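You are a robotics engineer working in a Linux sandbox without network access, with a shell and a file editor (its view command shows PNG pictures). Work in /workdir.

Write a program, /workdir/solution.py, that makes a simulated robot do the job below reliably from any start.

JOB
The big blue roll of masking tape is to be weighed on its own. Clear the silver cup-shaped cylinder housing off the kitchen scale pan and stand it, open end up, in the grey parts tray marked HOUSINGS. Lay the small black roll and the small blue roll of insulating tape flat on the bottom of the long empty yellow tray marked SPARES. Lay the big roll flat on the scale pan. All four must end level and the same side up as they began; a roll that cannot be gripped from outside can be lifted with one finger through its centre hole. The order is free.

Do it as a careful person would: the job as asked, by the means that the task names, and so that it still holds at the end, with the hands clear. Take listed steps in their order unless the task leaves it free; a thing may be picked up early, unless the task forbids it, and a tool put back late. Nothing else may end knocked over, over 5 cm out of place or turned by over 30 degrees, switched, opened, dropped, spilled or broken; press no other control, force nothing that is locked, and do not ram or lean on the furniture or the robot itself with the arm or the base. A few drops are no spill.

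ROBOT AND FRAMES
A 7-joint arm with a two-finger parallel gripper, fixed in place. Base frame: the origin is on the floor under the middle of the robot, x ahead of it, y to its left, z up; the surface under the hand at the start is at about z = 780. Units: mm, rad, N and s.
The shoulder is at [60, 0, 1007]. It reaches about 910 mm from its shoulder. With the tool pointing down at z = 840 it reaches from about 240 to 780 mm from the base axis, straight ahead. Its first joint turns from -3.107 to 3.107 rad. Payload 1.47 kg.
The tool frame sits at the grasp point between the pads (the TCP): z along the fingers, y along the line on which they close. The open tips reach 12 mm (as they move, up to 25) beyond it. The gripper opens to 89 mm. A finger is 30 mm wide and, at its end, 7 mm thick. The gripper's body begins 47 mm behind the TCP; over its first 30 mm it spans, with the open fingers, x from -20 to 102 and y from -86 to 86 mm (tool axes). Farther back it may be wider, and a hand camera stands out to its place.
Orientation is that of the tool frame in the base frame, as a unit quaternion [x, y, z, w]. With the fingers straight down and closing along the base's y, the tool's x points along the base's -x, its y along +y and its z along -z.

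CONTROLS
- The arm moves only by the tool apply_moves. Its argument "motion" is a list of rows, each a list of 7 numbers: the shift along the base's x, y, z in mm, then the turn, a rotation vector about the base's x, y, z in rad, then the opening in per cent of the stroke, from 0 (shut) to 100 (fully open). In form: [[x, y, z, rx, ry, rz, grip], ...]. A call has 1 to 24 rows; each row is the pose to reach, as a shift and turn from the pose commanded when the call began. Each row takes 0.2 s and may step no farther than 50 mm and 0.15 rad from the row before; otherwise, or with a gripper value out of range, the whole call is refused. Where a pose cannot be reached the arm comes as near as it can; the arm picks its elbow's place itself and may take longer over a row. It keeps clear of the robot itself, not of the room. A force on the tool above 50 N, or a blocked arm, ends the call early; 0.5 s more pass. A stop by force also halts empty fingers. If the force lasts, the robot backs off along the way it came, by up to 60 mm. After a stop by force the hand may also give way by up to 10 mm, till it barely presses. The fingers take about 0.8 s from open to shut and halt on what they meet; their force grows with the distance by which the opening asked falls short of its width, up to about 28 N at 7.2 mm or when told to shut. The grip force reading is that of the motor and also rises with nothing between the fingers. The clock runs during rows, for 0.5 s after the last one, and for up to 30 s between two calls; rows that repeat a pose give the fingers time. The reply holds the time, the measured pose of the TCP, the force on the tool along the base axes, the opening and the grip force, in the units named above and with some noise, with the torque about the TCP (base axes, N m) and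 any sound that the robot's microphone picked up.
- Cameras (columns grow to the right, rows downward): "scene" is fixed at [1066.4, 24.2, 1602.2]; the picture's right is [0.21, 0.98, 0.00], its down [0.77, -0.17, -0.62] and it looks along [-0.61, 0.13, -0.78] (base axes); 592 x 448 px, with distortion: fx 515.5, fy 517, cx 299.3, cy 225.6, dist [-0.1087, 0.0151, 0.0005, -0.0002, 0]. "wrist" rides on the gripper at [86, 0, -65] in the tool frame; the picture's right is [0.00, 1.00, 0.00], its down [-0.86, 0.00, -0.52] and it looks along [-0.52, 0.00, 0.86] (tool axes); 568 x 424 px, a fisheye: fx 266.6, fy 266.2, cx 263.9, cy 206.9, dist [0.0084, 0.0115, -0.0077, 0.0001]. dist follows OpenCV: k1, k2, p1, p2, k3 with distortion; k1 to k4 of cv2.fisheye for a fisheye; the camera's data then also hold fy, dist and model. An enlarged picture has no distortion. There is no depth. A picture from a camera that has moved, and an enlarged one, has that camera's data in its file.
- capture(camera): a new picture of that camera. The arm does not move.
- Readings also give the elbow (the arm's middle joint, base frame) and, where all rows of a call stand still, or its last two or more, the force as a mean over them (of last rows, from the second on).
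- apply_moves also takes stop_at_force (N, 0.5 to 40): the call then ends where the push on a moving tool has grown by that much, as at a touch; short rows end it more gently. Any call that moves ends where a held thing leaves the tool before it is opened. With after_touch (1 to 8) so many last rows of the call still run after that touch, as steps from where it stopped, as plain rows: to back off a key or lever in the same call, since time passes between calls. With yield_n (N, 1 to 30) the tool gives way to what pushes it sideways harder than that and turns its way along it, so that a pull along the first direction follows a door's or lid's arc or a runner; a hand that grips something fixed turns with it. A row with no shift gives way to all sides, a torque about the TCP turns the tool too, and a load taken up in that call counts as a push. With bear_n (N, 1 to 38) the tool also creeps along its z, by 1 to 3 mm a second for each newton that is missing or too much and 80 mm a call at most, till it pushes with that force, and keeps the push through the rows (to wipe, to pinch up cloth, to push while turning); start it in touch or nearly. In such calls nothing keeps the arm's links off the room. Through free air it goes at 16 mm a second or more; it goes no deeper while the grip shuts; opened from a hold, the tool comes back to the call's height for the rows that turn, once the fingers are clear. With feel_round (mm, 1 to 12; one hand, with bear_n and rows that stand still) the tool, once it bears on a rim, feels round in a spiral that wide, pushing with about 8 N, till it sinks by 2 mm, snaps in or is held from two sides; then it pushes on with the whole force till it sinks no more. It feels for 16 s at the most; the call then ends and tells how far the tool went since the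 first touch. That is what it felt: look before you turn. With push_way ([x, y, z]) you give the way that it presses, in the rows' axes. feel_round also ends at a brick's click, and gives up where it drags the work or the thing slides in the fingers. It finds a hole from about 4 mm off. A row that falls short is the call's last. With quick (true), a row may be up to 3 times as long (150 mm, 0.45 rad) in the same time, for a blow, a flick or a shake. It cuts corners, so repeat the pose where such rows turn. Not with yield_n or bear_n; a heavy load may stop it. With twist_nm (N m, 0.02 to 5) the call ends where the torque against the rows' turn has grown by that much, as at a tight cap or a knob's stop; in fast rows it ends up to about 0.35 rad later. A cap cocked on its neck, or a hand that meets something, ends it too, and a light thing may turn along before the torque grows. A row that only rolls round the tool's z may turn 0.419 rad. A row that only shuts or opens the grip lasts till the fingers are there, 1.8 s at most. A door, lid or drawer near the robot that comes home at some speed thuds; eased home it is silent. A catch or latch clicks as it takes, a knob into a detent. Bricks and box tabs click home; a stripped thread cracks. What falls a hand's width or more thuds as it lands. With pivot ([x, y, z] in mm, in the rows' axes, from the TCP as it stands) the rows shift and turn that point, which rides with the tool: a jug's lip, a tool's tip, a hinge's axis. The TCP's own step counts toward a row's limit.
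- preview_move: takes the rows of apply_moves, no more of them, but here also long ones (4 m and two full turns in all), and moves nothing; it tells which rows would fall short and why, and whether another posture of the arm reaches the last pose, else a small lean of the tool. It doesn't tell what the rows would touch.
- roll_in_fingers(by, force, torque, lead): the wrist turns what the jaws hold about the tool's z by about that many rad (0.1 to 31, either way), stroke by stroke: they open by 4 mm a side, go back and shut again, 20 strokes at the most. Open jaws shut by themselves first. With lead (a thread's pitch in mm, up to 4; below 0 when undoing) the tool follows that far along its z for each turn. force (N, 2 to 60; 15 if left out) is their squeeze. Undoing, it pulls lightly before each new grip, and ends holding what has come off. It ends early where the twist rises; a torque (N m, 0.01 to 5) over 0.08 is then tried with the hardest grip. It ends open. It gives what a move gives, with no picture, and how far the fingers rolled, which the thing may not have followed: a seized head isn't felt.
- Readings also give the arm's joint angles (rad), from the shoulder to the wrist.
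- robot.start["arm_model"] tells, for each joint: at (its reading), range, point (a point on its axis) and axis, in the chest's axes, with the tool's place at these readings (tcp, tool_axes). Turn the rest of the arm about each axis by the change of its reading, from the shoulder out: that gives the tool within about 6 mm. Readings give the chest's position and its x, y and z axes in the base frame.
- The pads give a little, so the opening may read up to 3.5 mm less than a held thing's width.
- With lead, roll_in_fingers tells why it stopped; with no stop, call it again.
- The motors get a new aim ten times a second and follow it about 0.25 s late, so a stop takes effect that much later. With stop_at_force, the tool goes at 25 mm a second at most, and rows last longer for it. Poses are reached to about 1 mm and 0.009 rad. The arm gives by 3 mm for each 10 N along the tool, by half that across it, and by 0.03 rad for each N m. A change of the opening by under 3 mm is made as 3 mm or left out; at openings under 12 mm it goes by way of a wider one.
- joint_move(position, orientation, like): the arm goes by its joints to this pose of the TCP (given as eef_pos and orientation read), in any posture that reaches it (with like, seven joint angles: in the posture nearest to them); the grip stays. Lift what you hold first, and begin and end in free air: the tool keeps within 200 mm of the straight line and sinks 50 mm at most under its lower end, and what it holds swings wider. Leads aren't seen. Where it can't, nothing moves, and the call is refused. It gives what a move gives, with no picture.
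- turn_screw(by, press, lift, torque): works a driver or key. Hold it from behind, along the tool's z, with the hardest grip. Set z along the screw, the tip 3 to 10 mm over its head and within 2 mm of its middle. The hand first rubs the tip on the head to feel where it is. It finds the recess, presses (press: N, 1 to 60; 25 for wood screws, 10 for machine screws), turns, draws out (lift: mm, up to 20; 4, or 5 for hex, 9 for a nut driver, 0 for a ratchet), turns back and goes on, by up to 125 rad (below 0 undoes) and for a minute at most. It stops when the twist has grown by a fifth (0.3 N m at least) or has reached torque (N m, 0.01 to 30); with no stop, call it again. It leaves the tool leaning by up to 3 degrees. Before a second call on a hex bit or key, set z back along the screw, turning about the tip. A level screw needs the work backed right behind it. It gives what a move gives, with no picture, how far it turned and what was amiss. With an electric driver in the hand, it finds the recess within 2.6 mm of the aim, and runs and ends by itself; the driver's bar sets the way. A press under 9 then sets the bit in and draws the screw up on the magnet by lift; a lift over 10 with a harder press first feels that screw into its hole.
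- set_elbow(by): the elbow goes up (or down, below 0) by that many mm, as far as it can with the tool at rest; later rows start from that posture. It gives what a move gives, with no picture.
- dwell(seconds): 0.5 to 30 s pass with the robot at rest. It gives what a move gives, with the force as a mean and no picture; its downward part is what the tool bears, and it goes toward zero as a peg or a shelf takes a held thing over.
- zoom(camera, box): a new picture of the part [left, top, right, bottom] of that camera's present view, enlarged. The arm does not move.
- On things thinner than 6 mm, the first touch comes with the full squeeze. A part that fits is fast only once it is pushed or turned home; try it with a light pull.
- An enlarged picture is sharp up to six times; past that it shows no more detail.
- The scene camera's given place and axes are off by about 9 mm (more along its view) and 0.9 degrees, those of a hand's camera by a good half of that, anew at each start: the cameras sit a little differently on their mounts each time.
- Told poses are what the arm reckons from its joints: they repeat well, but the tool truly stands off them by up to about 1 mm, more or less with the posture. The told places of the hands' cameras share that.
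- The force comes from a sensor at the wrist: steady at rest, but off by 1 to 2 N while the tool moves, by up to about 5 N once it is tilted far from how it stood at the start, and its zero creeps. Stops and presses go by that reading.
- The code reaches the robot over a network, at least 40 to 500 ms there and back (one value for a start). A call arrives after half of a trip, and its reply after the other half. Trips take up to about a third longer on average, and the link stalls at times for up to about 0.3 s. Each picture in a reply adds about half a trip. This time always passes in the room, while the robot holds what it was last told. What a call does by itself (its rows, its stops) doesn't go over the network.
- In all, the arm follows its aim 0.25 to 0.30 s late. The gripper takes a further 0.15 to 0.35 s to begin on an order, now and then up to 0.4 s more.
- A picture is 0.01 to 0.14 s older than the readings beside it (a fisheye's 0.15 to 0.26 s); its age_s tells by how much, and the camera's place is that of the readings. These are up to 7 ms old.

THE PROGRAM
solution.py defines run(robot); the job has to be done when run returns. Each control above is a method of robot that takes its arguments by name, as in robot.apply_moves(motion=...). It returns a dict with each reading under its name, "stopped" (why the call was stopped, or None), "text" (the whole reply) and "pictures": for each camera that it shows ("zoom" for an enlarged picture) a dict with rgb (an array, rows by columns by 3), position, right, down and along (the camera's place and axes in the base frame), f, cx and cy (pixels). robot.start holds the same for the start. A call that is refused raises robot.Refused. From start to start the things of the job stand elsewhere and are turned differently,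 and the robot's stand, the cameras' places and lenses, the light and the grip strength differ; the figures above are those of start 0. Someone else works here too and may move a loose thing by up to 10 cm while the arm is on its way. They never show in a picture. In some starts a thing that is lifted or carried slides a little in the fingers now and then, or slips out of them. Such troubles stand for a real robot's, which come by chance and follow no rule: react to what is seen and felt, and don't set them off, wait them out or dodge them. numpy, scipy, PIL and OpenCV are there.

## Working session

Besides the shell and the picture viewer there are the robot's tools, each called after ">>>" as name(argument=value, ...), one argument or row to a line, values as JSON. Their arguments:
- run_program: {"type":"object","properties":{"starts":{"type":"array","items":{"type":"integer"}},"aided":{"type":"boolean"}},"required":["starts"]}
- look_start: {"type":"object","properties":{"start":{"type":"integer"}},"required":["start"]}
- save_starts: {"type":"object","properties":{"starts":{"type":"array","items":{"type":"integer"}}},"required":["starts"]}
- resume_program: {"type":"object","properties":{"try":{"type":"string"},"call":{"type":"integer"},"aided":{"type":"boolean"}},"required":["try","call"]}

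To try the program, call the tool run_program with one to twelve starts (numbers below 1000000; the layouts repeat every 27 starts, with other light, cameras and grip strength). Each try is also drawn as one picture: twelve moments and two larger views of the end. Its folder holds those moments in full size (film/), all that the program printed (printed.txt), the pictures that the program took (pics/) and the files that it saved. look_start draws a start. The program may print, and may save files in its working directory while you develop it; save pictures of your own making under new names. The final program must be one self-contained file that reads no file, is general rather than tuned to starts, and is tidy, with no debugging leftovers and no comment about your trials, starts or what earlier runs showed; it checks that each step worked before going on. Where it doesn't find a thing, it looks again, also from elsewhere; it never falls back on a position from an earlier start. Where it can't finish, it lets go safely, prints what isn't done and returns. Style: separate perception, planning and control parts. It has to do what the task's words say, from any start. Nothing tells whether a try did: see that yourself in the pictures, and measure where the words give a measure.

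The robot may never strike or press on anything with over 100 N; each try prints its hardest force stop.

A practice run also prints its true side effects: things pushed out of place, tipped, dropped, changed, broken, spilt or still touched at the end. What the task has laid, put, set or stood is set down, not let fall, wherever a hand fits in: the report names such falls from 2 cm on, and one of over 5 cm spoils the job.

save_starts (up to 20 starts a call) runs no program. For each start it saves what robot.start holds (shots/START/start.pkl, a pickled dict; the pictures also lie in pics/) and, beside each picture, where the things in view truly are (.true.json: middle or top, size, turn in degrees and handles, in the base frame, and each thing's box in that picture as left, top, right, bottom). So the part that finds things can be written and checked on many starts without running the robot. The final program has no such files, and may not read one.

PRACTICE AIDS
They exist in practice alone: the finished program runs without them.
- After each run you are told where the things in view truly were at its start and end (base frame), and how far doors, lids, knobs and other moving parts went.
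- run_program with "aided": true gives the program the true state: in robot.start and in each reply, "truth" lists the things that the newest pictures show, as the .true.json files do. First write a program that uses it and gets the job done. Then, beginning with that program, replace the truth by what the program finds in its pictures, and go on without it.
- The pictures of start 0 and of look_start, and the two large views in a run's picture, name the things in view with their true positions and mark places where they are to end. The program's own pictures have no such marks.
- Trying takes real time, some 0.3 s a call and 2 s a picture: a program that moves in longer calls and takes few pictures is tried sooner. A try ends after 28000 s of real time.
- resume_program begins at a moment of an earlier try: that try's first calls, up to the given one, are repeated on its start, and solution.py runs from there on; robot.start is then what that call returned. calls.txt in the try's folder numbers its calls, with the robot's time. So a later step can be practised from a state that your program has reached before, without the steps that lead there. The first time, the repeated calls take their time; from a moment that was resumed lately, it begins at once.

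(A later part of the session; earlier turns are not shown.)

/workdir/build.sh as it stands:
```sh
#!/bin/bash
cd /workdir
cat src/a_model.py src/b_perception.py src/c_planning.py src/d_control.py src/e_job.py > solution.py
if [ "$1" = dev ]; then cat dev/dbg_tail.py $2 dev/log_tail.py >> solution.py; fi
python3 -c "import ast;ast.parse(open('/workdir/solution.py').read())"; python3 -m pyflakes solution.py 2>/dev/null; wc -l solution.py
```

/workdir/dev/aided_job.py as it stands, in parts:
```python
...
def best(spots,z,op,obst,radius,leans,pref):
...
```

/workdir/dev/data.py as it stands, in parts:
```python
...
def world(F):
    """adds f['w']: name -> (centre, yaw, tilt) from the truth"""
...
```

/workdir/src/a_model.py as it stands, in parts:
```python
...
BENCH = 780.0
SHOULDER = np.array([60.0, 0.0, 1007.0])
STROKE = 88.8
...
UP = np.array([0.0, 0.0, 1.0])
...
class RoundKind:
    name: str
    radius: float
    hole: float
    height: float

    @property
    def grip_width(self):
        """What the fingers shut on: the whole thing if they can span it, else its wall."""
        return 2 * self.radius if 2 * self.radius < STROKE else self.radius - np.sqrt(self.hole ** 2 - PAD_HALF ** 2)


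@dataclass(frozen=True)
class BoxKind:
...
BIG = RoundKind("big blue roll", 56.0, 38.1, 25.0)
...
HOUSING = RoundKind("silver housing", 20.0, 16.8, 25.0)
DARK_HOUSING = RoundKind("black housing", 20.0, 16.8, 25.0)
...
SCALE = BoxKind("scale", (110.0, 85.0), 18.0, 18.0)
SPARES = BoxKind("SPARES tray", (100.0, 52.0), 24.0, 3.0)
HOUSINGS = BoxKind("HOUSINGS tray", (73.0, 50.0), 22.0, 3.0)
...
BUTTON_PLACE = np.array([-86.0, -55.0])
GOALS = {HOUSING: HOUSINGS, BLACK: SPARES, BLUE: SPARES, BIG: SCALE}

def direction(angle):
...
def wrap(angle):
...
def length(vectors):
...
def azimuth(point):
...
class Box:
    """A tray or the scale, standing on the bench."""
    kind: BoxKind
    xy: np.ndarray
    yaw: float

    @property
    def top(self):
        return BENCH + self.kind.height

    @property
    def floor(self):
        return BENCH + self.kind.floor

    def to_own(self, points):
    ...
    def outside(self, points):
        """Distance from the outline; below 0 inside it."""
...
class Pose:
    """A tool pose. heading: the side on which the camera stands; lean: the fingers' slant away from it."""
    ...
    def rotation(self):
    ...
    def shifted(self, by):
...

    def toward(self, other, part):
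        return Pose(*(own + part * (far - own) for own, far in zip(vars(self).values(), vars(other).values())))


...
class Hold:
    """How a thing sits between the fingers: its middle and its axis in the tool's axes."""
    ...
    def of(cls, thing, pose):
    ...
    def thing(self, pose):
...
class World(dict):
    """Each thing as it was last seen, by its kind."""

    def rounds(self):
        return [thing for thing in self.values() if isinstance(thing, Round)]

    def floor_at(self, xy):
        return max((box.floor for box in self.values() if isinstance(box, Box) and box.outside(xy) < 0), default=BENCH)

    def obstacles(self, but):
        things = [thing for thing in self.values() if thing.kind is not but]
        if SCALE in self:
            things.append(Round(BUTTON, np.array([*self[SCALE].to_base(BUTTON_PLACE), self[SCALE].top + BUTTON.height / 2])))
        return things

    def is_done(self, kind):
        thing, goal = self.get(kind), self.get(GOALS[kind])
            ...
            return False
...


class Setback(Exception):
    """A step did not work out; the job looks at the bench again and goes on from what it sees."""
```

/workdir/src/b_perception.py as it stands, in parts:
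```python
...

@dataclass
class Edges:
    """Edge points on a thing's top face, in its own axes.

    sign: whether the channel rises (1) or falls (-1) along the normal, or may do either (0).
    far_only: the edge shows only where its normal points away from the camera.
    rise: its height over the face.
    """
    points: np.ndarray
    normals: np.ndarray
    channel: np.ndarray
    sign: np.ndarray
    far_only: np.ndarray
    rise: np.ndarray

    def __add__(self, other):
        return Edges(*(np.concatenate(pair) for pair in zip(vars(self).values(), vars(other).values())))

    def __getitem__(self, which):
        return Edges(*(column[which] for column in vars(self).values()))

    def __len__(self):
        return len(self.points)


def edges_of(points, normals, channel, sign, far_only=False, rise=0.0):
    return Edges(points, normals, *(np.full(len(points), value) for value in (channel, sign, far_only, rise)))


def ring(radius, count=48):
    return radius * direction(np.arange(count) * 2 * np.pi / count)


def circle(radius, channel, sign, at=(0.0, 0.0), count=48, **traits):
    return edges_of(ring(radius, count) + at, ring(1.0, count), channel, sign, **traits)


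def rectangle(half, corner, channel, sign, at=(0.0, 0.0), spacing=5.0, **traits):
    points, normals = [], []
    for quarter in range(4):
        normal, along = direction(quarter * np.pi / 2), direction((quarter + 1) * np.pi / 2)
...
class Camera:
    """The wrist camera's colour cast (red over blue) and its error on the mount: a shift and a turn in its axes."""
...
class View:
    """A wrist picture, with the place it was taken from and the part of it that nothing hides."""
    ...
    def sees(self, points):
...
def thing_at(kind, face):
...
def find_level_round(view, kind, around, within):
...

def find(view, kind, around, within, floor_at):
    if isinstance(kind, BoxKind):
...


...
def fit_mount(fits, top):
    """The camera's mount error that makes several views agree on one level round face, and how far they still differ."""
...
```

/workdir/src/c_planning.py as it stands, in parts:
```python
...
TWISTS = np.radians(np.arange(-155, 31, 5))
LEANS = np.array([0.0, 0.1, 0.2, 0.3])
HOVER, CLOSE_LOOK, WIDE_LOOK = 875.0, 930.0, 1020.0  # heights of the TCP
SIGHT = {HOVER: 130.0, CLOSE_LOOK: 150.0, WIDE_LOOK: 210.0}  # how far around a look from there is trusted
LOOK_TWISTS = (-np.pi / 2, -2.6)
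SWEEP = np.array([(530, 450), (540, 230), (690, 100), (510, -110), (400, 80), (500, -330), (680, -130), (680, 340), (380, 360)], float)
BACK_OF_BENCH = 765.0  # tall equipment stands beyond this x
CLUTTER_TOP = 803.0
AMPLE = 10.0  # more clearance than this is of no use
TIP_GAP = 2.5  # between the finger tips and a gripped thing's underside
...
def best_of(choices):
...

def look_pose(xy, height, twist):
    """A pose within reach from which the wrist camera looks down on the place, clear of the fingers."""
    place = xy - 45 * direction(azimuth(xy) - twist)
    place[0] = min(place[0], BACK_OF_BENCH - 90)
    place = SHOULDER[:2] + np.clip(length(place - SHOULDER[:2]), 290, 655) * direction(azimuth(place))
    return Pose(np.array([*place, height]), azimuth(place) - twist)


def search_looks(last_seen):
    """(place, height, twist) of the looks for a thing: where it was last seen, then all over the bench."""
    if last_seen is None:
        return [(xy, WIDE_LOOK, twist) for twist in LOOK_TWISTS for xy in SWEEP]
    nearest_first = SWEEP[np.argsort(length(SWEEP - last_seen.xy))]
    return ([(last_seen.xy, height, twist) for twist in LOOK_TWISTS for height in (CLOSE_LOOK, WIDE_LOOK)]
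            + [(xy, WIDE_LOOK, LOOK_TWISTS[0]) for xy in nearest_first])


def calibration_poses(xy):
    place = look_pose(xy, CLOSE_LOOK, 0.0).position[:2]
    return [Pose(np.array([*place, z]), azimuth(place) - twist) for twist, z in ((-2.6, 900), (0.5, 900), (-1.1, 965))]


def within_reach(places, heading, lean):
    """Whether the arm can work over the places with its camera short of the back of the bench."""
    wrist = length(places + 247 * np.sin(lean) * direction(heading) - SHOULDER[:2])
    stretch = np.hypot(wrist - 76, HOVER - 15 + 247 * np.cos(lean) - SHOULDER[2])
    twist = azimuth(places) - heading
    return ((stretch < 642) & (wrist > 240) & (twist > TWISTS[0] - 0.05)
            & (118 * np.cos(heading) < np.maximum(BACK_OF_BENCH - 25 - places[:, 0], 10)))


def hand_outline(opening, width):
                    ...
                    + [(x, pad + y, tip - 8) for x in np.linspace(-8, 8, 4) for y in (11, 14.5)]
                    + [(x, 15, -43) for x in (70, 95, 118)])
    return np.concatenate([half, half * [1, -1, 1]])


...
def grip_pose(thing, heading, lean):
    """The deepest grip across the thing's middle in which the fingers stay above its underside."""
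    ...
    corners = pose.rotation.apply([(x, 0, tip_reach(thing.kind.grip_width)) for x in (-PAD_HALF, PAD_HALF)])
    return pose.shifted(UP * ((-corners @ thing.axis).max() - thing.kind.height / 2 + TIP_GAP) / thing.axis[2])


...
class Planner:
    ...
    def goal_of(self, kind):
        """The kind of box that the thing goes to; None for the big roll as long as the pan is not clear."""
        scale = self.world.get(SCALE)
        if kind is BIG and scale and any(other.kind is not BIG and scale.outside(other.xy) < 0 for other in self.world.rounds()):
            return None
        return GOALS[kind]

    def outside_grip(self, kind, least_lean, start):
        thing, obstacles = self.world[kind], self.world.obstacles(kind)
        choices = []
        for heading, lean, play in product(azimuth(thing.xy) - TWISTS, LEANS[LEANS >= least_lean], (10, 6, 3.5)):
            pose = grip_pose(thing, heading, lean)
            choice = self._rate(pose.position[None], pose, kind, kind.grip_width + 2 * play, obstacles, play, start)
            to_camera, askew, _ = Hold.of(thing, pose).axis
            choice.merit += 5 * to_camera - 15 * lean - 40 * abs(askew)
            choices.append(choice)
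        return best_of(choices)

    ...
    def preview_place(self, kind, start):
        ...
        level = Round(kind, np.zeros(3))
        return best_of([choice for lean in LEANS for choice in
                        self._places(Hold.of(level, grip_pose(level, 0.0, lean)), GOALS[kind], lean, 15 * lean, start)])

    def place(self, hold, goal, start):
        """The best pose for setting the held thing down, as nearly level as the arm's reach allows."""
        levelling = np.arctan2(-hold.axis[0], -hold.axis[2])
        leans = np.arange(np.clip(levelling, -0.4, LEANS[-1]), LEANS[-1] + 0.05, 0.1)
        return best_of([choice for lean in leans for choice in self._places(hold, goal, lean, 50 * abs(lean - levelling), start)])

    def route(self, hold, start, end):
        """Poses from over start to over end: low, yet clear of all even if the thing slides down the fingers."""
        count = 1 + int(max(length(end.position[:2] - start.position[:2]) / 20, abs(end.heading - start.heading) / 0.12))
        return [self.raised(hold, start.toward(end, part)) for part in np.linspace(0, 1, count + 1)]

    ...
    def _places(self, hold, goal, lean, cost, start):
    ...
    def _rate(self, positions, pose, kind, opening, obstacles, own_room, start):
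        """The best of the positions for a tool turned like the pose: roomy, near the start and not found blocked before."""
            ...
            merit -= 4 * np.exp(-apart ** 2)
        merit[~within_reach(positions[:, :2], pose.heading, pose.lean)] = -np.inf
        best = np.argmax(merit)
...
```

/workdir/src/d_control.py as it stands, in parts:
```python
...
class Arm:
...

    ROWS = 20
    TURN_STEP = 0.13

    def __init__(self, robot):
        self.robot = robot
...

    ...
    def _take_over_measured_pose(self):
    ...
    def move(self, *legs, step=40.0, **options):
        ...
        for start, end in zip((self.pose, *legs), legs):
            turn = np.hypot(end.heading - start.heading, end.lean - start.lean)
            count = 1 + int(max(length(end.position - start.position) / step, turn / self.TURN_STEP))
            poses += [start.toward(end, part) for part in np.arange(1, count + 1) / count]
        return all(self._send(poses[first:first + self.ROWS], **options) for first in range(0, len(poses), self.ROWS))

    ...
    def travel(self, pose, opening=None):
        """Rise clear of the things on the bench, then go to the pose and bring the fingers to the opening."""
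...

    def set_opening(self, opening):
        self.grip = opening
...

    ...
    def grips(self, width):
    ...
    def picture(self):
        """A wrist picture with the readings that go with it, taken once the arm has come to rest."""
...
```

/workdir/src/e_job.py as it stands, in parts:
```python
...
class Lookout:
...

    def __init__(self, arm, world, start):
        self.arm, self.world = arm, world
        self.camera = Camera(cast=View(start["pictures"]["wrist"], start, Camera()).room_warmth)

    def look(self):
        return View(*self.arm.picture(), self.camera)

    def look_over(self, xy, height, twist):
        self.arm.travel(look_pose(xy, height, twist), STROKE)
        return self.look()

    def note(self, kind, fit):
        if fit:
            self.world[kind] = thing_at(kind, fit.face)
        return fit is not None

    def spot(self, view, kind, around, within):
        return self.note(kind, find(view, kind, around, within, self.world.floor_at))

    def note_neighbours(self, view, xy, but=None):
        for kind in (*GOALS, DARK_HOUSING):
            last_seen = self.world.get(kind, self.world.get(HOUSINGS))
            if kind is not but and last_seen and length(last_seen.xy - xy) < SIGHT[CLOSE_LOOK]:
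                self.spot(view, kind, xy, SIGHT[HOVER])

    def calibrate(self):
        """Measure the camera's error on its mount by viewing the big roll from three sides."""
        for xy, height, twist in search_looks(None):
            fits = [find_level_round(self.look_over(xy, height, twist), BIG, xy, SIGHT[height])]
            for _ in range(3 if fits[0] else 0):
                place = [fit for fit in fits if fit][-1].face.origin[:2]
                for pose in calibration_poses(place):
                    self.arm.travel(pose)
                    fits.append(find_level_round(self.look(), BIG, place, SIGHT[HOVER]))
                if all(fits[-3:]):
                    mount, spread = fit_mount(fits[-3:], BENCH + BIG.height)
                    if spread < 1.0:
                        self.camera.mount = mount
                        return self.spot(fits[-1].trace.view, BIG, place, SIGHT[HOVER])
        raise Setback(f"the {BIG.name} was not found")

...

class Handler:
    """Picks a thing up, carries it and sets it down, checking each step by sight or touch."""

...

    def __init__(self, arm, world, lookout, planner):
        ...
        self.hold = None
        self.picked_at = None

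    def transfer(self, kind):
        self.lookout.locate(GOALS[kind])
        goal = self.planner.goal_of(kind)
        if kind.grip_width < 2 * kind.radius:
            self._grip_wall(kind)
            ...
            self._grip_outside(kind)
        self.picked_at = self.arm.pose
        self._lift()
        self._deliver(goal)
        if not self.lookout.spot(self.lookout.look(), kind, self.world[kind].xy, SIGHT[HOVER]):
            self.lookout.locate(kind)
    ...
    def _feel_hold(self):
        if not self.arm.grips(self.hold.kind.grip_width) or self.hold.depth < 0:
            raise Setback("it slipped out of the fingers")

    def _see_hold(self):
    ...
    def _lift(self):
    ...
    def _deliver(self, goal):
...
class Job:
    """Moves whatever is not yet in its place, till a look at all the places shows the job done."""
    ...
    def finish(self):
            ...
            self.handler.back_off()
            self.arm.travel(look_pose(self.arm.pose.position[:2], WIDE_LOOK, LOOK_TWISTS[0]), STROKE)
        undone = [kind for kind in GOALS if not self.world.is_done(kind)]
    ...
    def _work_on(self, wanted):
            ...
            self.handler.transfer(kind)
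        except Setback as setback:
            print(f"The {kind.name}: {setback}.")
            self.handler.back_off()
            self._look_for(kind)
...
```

```bash
cd /workdir; python3 - <<'E'
import json,glob,numpy as np
for s in range(27):
    f=sorted(glob.glob(f'shots/{s}/pics/*scene*.true.json')+glob.glob(f'shots/{s}/*scene*.true.json'))[0]
    T=json.load(open(f)); T=T if isinstance(T,list) else T.get('things',T)
    if s==0:
        for t in T: print({k:v for k,v in t.items() if k!='box'})
    g=lambda n:[t for t in T if t['name']==n][0]
    print(s,g('kitchen scale pan')['top'][:2],g('housings tray')['top'][:2],g('housings tray')['yaw'],[(t['name'][:9],(t.get('centre') or t.get('top'))) for t in T if (t.get('centre') or t.get('top') or [0,0,0])[2]>830])
E
```

```text
{'name': 'cylinder housing', 'centre': [600.0, 295.0, 810.0], 'size': [40.0, 40.0, 25.0], 'yaw': 96.0, 'tilt': 0, 'foot_top_z': [798.0, 823.0]}
{'name': 'housings tray', 'top': [715.0, 165.0, 783.0], 'size': [138.0, 92.0], 'yaw': -90.0}
{'name': 'insulating tape', 'centre': [518.0, 315.0, 807.0], 'size': [62.0, 62.0, 19.0], 'yaw': -90.0, 'tilt': 0, 'foot_top_z': [798.0, 817.0]}
{'name': 'spares tray', 'top': [512.0, -25.0, 783.0], 'size': [192.0, 96.0], 'yaw': -170.0}
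{'name': 'insulating tape', 'centre': [520.0, 500.0, 789.0], 'size': [62.0, 62.0, 19.0], 'yaw': -90.0, 'tilt': 0, 'foot_top_z': [780.0, 799.0]}
{'name': 'masking tape', 'centre': [520.0, 500.0, 792.0], 'size': [112.0, 112.0, 25.0], 'yaw': -90.0, 'tilt': 0, 'foot_top_z': [780.0, 805.0]}
{'name': 'kitchen scale pan', 'top': [538.0, 280.0, 798.0], 'size': [146.0, 140.0], 'yaw': -90.0}
{'name': 'parts tray', 'centre': [512.0, -25.0, 792.0], 'size': [200.0, 104.0, 24.0], 'yaw': -170.0, 'tilt': 0, 'foot_top_z': [780.0, 804.0]}
{'name': 'kitchen scale tare button', 'centre': [434.0, 225.0, 799.0], 'handles': [[434.0, 225.0, 801.0]], 'moves': 'slides', 'axis': [0.0, 0.0, -1.0], 'now': -0.0, 'shut_open': [0.0, 2.0]}
{'name': 'piston', 'centre': [692.0, 51.0, 794.0], 'size': [19.0, 19.0, 21.0], 'yaw': -90.0, 'tilt': 0, 'foot_top_z': [784.0, 805.0]}
{'name': 'piston', 'centre': [692.0, 15.0, 794.0], 'size': [19.0, 19.0, 21.0], 'yaw': -90.0, 'tilt': 0, 'foot_top_z': [784.0, 805.0]}
{'name': 'cylinder housing', 'centre': [692.0, 118.0, 796.0], 'size': [40.0, 40.0, 25.0], 'yaw': -16.0, 'tilt': 0, 'foot_top_z': [784.0, 809.0]}
{'name': 'piston', 'centre': [692.0, -21.0, 794.0], 'size': [19.0, 19.0, 21.0], 'yaw': -90.0, 'tilt': 0, 'foot_top_z': [784.0, 805.0]}
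{'name': 'kitchen scale', 'centre': [520.0, 280.0, 789.0], 'size': [170.0, 220.0, 18.0], 'yaw': -90.0, 'tilt': 0, 'foot_top_z': [780.0, 798.0]}
{'name': 'parts tray', 'centre': [712.0, 15.0, 788.0], 'size': [118.0, 92.0, 16.0], 'yaw': -90.0, 'tilt': 0, 'foot_top_z': [780.0, 796.0]}
{'name': 'coil spring', 'centre': [694.0, -81.0, 792.0], 'size': [15.0, 15.0, 17.0], 'yaw': -90.0, 'tilt': 0, 'foot_top_z': [784.0, 801.0]}
0 [538.0, 280.0] [715.0, 165.0] -90.0 []
1 [488.0, 230.0] [665.0, 115.0] -90.0 []
2 [538.0, 230.0] [715.0, 115.0] -90.0 []
3 [588.0, 230.0] [782.0, 116.0] -166.0 []
4 [538.0, 180.0] [715.0, 65.0] -90.0 []
5 [538.0, 230.0] [715.0, 115.0] -90.0 []
6 [588.0, 230.0] [765.0, 115.0] -90.0 []
7 [538.0, 230.0] [715.0, 115.0] -90.0 []
8 [538.0, 230.0] [740.0, 126.0] 175.0 []
9 [488.0, 230.0] [665.0, 115.0] -90.0 []
10 [538.0, 180.0] [715.0, 65.0] -90.0 []
11 [588.0, 230.0] [765.0, 115.0] -90.0 []
12 [538.0, 230.0] [507.0, 47.0] 35.0 []
13 [538.0, 180.0] [715.0, 65.0] -90.0 []
14 [538.0, 280.0] [556.0, 119.0] 1.0 []
15 [538.0, 230.0] [715.0, 115.0] -90.0 []
16 [488.0, 230.0] [665.0, 115.0] -90.0 []
17 [538.0, 280.0] [715.0, 165.0] -90.0 []
18 [538.0, 230.0] [715.0, 115.0] -90.0 []
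19 [538.0, 180.0] [715.0, 65.0] -90.0 []
20 [588.0, 230.0] [765.0, 115.0] -90.0 []
21 [488.0, 230.0] [665.0, 115.0] -90.0 []
22 [588.0, 230.0] [765.0, 115.0] -90.0 []
23 [588.0, 280.0] [765.0, 165.0] -90.0 []
24 [488.0, 230.0] [665.0, 115.0] -90.0 []
25 [538.0, 230.0] [715.0, 115.0] -90.0 []
26 [538.0, 180.0] [715.0, 65.0] -90.0 []
```

View /workdir/start0/pics/000_scene.png

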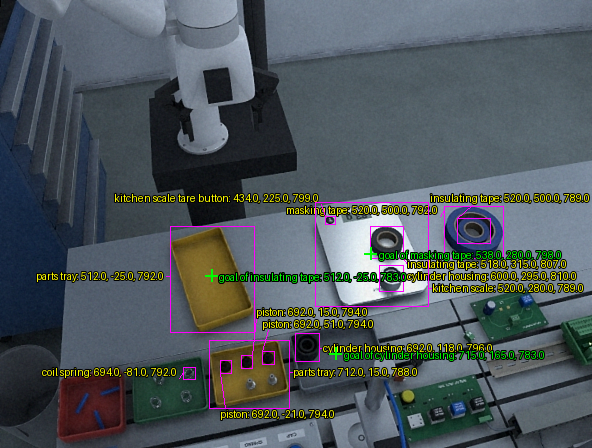

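```bash
cd /workdir; cp -r src /tmp/src_v1; mkdir -p bak; cp -r src bak/src_v1; python3 - <<'E'
from dev.ed import sub
sub('src/a_model.py',
'''    """Each thing as it was last seen, by its kind."""

''','''    """Each thing as it was last seen, by its kind."""

    back = 765.0  # tall equipment may stand beyond this x

''',
'''GOALS = {HOUSING''','''FREE_BEHIND_SCALE = 295.0  # from its middle
STEEP = 0.75  # a thing that is tilted more than this has toppled
GOALS = {HOUSING''',
'''    xy: np.ndarray
    yaw: float
''','''    xy: np.ndarray
    yaw: float
    tilt = 0.0
''',
'''goes on from what it sees."""
''','''goes on from what it sees."""


class NotFound(Setback):
    """A search of the whole bench did not show the thing."""
''')
sub('src/c_planning.py',
'''LEANS = np.array([0.0, 0.1, 0.2, 0.3])
HOVER, CLOSE_LOOK, WIDE_LOOK = 875.0, 930.0, 1020.0  # heights of the TCP
SIGHT = {HOVER: 130.0, CLOSE_LOOK: 150.0, WIDE_LOOK: 210.0}  # how far around a look from there is trusted
''','''LEANS = np.arange(-8, 4) / 10
HOVER, SIDE_LOOK, CLOSE_LOOK, WIDE_LOOK = 875.0, 885.0, 930.0, 1020.0  # heights of the TCP
SIGHT = {HOVER: 130.0, SIDE_LOOK: 130.0, CLOSE_LOOK: 150.0, WIDE_LOOK: 210.0}  # how far around a look from there is trusted
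''',
'''BACK_OF_BENCH = 765.0  # tall equipment stands beyond this x
''','',
'''def look_pose(xy, height, twist):
    """A pose within reach from which the wrist camera looks down on the place, clear of the fingers."""
    place = xy - 45 * direction(azimuth(xy) - twist)
    place[0] = min(place[0], BACK_OF_BENCH - 90)
    place = SHOULDER[:2] + np.clip(length(place - SHOULDER[:2]), 290, 655) * direction(azimuth(place))
    return Pose(np.array([*place, height]), azimuth(place) - twist)


def search_looks(last_seen):
    """(place, height, twist) of the looks for a thing: where it was last seen, then all over the bench."""
    if last_seen is None:
        return [(xy, WIDE_LOOK, twist) for twist in LOOK_TWISTS for xy in SWEEP]
    nearest_first = SWEEP[np.argsort(length(SWEEP - last_seen.xy))]
    return ([(last_seen.xy, height, twist) for twist in LOOK_TWISTS for height in (CLOSE_LOOK, WIDE_LOOK)]
            + [(xy, WIDE_LOOK, LOOK_TWISTS[0]) for xy in nearest_first])


def calibration_poses(xy):
    place = look_pose(xy, CLOSE_LOOK, 0.0).position[:2]
    return [Pose(np.array([*place, z]), azimuth(place) - twist) for twist, z in ((-2.6, 900), (0.5, 900), (-1.1, 965))]


def within_reach(places, heading, lean):
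''','''@dataclass
class Look:
    """A pose for taking a wrist picture, and the place around which that picture is searched."""
    pose: Pose
    around: np.ndarray

    @property
    def within(self):
        return SIGHT[self.pose.position[2]]


class LookPlanner:
    """Chooses where the wrist camera goes."""

    def __init__(self, world):
        self.world = world

    def pose(self, xy, height, twist):
        """A pose as near to the place as the arm's reach and the back of the bench allow."""
        xy = np.array([min(xy[0], self.world.back - CAMERA_REACH - 7), xy[1]])
        farthest = 76 + np.sqrt((ARM_STRETCH - 6) ** 2 - (height + WRIST - SHOULDER[2]) ** 2)
        xy = SHOULDER[:2] + np.clip(length(xy - SHOULDER[:2]), 290, farthest) * direction(azimuth(xy))
        return Pose(np.array([*xy, height]), azimuth(xy) - twist)

    def from_above(self, xy, height, twist):
        """A look down on the place, past the fingers."""
        return Look(self.pose(xy - 45 * direction(azimuth(xy) - twist), height, twist), xy)

    def from_side(self, xy, side):
        stand = xy + 55 * direction(side)
        return Look(self.pose(stand, SIDE_LOOK, np.clip(wrap(azimuth(stand) - side), -2.6, 2.6)), xy)

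    def close_up(self, thing, twist):
        """The look that shows the thing's top face best."""
        if thing.tilt > STEEP:
            return self.from_side(thing.xy, np.arctan2(thing.axis[1], thing.axis[0]))
        return self.from_above(thing.xy, CLOSE_LOOK, twist)

    def sweep(self):
        return (self.from_above(xy, WIDE_LOOK, twist) for twist in LOOK_TWISTS for xy in SWEEP)

    def search(self, last_seen):
        """Looks for a thing: where it was last seen, there from all sides, then all over the bench."""
        xy = last_seen.xy
        for twist in LOOK_TWISTS:
            yield self.close_up(last_seen, twist)
            yield self.from_above(xy, WIDE_LOOK, twist)
        for twist in np.linspace(-2.75, 2.75, 8):
            yield self.from_side(xy, azimuth(xy) - twist)
        for place in SWEEP[np.argsort(length(SWEEP - xy))]:
            yield self.from_above(place, WIDE_LOOK, LOOK_TWISTS[0])

    def calibration_poses(self, xy):
        return [self.pose(xy - 45 * direction(azimuth(xy)), z, twist) for z, twist in ((900, -2.6), (900, 0.5), (965, -1.1))]


def within_reach(places, heading, lean, back):
''',
'''    wrist = length(places + 247 * np.sin(lean) * direction(heading) - SHOULDER[:2])
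    stretch = np.hypot(wrist - 76, HOVER - 15 + 247 * np.cos(lean) - SHOULDER[2])
    twist = azimuth(places) - heading
    return ((stretch < 642) & (wrist > 240) & (twist > TWISTS[0] - 0.05)
            & (118 * np.cos(heading) < np.maximum(BACK_OF_BENCH - 25 - places[:, 0], 10)))
''','''    wrist = places + WRIST * np.sin(lean) * direction(heading)
    distance = length(wrist - SHOULDER[:2])
    stretch = np.hypot(distance - 76, HOVER - 15 + WRIST * np.cos(lean) - SHOULDER[2])
    return ((stretch < ARM_STRETCH) & (distance > 240) & (azimuth(places) - heading > TWISTS[0] - 0.05)
            & (CAMERA_REACH * np.cos(heading) < np.maximum(back - 25 - places[:, 0], 10))
            & (wrist[:, 0] <= np.maximum(back - 60, places[:, 0])))
''',
'''CLUTTER_TOP = 803.0
''','''ARM_STRETCH, WRIST, CAMERA_REACH = 642.0, 247.0, 118.0  # the last two from the TCP
CLUTTER_TOP = 803.0
''',
'for x in (70, 95, 118)])','for x in (70, 95, CAMERA_REACH)])',
'''    return pose.shifted(UP * ((-corners @ thing.axis).max() - thing.kind.height / 2 + TIP_GAP) / thing.axis[2])
''','''    up = UP if thing.tilt > STEEP else thing.axis
    return pose.shifted(UP * ((-corners @ up).max() - thing.kind.height / 2 + TIP_GAP) / up[2])
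''',
'''        """The kind of box that the thing goes to; None for the big roll as long as the pan is not clear."""
        scale = self.world.get(SCALE)
        if kind is BIG and scale and any(other.kind is not BIG and scale.outside(other.xy) < 0 for other in self.world.rounds()):
            return None
        return GOALS[kind]
''','''        """The kind of box that the thing goes to next, or None for the spare place.

        A toppled thing is first stood up where the hand has room to lean. Nothing goes on the pan till it is clear.
        """
        goal, scale = SCALE if self.world[kind].tilt > STEEP else GOALS[kind], self.world.get(SCALE)
        pan_is_clear = scale and all(other.kind is kind or scale.outside(other.xy) > 0 for other in self.world.rounds())
        return goal if goal is not SCALE or pan_is_clear else None
''',
'''        choices = []
        for heading, lean, play in product(azimuth(thing.xy) - TWISTS, LEANS[LEANS >= least_lean], (10, 6, 3.5)):
            pose = grip_pose(thing, heading, lean)
            choice = self._rate(pose.position[None], pose, kind, kind.grip_width + 2 * play, obstacles, play, start)
            to_camera, askew, _ = Hold.of(thing, pose).axis
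            choice.merit += 5 * to_camera - 15 * lean - 40 * abs(askew)
            choices.append(choice)
''','''        toppled, choices = thing.tilt > STEEP, []
        leans, shifts = (LEANS[2:], (0, 3, -3, 6, -6)) if toppled else (LEANS[LEANS >= least_lean], (0,))
        for heading, lean, play in product(azimuth(thing.xy) - TWISTS, leans, (10, 6, 3.5)):
            pose = grip_pose(thing, heading, lean)
            positions = pose.position + np.outer(shifts, [*direction(heading), 0])
            choice = self._rate(positions, pose, kind, kind.grip_width + 2 * play, obstacles, play, start)
            hold = Hold.of(thing, pose)
            to_camera, askew, _ = hold.axis
            tilt_left = abs(hold.levelling - np.clip(hold.levelling, LEANS[0], LEANS[-1]))
            choice.merit += 5 * to_camera - 15 * abs(lean) - 40 * abs(askew) - 30 * tilt_left ** 2
            choices.append(choice)
''',
'''for lean in LEANS for choice in
''','''for lean in LEANS[LEANS >= 0] for choice in
''',
'''        levelling = np.arctan2(-hold.axis[0], -hold.axis[2])
        leans = np.arange(np.clip(levelling, -0.4, LEANS[-1]), LEANS[-1] + 0.05, 0.1)
        return best_of([choice for lean in leans for choice in self._places(hold, goal, lean, 50 * abs(lean - levelling), start)])
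''','''        leans = np.arange(np.clip(hold.levelling, LEANS[0], LEANS[-1]), LEANS[-1] + 0.05, 0.1)
        return best_of([choice for lean in leans for choice in self._places(hold, goal, lean, 50 * abs(lean - hold.levelling), start)])
''',
'pose.heading, pose.lean)] = -np.inf','pose.heading, pose.lean, self.world.back)] = -np.inf',
'''abs(end.heading - start.heading) / 0.12))''','''end.turn_from(start) / 0.12))''')
sub('src/a_model.py',
'''    def toward(self, other, part):''','''    def turn_from(self, other):
        return np.hypot(self.heading - other.heading, self.lean - other.lean)

    def toward(self, other, part):''',
'''    @property
    def depth(self):''','''    @property
    def levelling(self):
        """The lean of the tool at which the thing is most nearly level."""
        return np.arctan2(-self.axis[0], -self.axis[2])

    @property
    def depth(self):''')
sub('src/d_control.py',
'''            turn = np.hypot(end.heading - start.heading, end.lean - start.lean)
            count = 1 + int(max(length(end.position - start.position) / step, turn / self.TURN_STEP))
''','''            count = 1 + int(max(length(end.position - start.position) / step, end.turn_from(start) / self.TURN_STEP))
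''',
'''    def set_opening(self, opening):''','''    def straighten(self):
        """Turn the first joint back toward the empty hand, if it has crept far off toward the end of its range."""
        bearing = azimuth(self.pose.position)
        if abs(self.reading["joint angles"][0] - bearing) < 1.2:
            return
        self.travel(Pose(np.array([*SHOULDER[:2] + 470 * direction(bearing), WIDE_LOOK]), bearing + np.pi / 2))
        with suppress(self.robot.Refused):
            self.reading = self.robot.joint_move(position=self.pose.position.tolist(), orientation=self.rotation.as_quat().tolist(),
                                                 like=[float(bearing), *self.EASY_POSTURE])
            self._take_over_measured_pose()

    def set_opening(self, opening):''',
'''    TURN_STEP = 0.13
''','''    TURN_STEP = 0.13
    EASY_POSTURE = (0.0, 0.0, 1.9, 0.0, 1.25, -1.57)  # from the second joint on
''')
sub('src/b_perception.py',
'''def find(view, kind''','''def find_toppled_round(view, kind, around, within):
    return None


def find(view, kind''')
s=open('src/e_job.py').read()
a=s.index('    def __init__(self, arm, world, start):'); b=s.index('class Handler')
s=s[:a]+'''    def __init__(self, arm, world, start):
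        self.arm, self.world, self.plan = arm, world, LookPlanner(world)
        self.camera = Camera(cast=View(start["pictures"]["wrist"], start, Camera()).room_warmth)
        self.lost = {}

    def look(self):
        return View(*self.arm.picture(), self.camera)

    def look_from(self, pose):
        self.arm.straighten()
        self.arm.travel(pose, STROKE)
        return self.look()

    def note(self, kind, fit):
        if fit is None or fit.face.origin[0] > self.world.back:
            return False
        self.world[kind] = thing_at(kind, fit.face)
        return True

    def spot(self, view, kind, around, within):
        return self.note(kind, find(view, kind, around, within, self.world.floor_at))

    def note_neighbours(self, view, xy, but=None):
        for kind in (*GOALS, DARK_HOUSING):
            last_seen = self.world.get(kind, self.world.get(HOUSINGS))
            if kind is not but and last_seen and length(last_seen.xy - xy) < SIGHT[CLOSE_LOOK]:
                self.spot(view, kind, xy, SIGHT[HOVER])

    def calibrate(self):
        """Measure the camera's error on its mount by viewing the big roll from three sides."""
        for look in self.plan.sweep():
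            fits = [find_level_round(self.look_from(look.pose), BIG, look.around, look.within)]
            for _ in range(3 if fits[0] else 0):
                place = [fit for fit in fits if fit][-1].face.origin[:2]
                fits += [find_level_round(self.look_from(pose), BIG, place, SIGHT[HOVER]) for pose in self.plan.calibration_poses(place)]
                if all(fits[-3:]):
                    mount, spread = fit_mount(fits[-3:], BENCH + BIG.height)
                    if spread < 1.0:
                        self.camera.mount = mount
                        return self.spot(fits[-1].trace.view, BIG, place, SIGHT[HOVER])
        raise NotFound(f"the {BIG.name} was not found")

    def survey(self):
        """Look along the bench till each thing of the job has been seen."""
        for look in self.plan.sweep():
            unseen = [kind for kind in (SCALE, HOUSINGS, SPARES, *GOALS) if kind not in self.world]
            if not unseen:
                return
            view = self.look_from(look.pose)
            for kind in unseen:
                if self.spot(view, kind, look.around, look.within) and kind is SCALE:
                    self.world.back = self.world[SCALE].xy[0] + FREE_BEHIND_SCALE

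    def locate(self, kind):
        """Look at a thing and its neighbours from close by, searching for it if need be."""
        last_seen = self.world.get(kind, self.lost.get(kind))
        for look in self.plan.search(last_seen) if last_seen else self.plan.sweep():
            view = self._view_of(kind, look)
            if view:
                close_up = self.plan.close_up(self.world[kind], look.pose.twist)
                if length(close_up.pose.position - look.pose.position) > 30:
                    view = self._view_of(kind, close_up)
            if view:
                self.note_neighbours(view, self.world[kind].xy, but=kind)
                return view
        self.world.pop(kind, None)
        self.lost[kind] = last_seen
        raise NotFound(f"the {kind.name} was not found")

    def _view_of(self, kind, look):
        """The view that the look gives, if it shows the thing, upright or toppled."""
        view = self.look_from(look.pose)
        seen = self.spot(view, kind, look.around, look.within)
        if not seen and isinstance(kind, RoundKind):
            seen = self.note(kind, find_toppled_round(view, kind, look.around, look.within))
        return view if seen else None


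'''+s[b:]
open('src/e_job.py','w').write(s)
sub('src/e_job.py',
'''        self.picked_at = None
''','''        self.picked_at = self.last_held_at = None
''',
'''        goal = self.planner.goal_of(kind)
        if kind''','''        if kind''',
'''        self.picked_at = self.arm.pose
        self._lift()
        self._deliver(goal)
''','''        self.picked_at = self.last_held_at = self.arm.pose
        self._lift()
        self._deliver(self.planner.goal_of(kind))
''',
'''            raise Setback("it slipped out of the fingers")
''','''            # A loss is felt late, so the thing lies some way back along the route.
            way = length(self.arm.pose.position - self.last_held_at.position)
            self.world[self.hold.kind] = self.hold.thing(self.arm.pose.toward(self.last_held_at, 80 / max(way, 160)))
            self.hold = None
            raise Setback("it slipped out of the fingers")
        self.last_held_at = self.arm.pose
''',
'self.arm.travel(look_pose(self.arm.pose.position[:2], WIDE_LOOK, LOOK_TWISTS[0]), STROKE)','self.arm.travel(self.lookout.plan.pose(self.arm.pose.position[:2], WIDE_LOOK, LOOK_TWISTS[0]), STROKE)',
'''        except Setback as setback:
            print(f"The {kind.name}: {setback}.")
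''','''        except NotFound as setback:
            print(f"The search failed: {setback}.")
            self.tries_left[wanted] //= 3
        except Setback as setback:
            print(f"The {kind.name}: {setback}.")
''')
E
sed -e 's/^DROPS=.*/DROPS={HOUSING:6,BLACK:0,BLUE:0,BIG:0}/' dev/drop_tail.py > dev/drop_h.py
cat >> dev/drop_h.py <<'E'
def _only(s):
    s.lookout.calibrate(); s.lookout.survey(); s.planner.spare_place = s.world[BIG].xy.copy()
    while s.tries_left[HOUSING]>0 and not s.world.is_done(HOUSING) and HOUSING in s.world: s._work_on(HOUSING)
Job.run=_only
Job.TRIES=14
E
bash build.sh dev dev/drop_h.py
```

```text
1436 solution.py
```

```bash
cd /workdir; python3 - <<'E'
from dev.ed import sub
sub('src/e_job.py',
'''        if not self.arm.grips(self.hold.kind.grip_width) or self.hold.depth < 0:
''','''        if not self.arm.grips(self.hold.kind.grip_width):
''',
'''        self.last_held_at = self.arm.pose

''','''        if self.hold.depth < 0:
            raise Setback("it is below the finger tips")
        self.last_held_at = self.arm.pose

''')
E
bash build.sh dev dev/drop_h.py
```

```text
1438 solution.py
```

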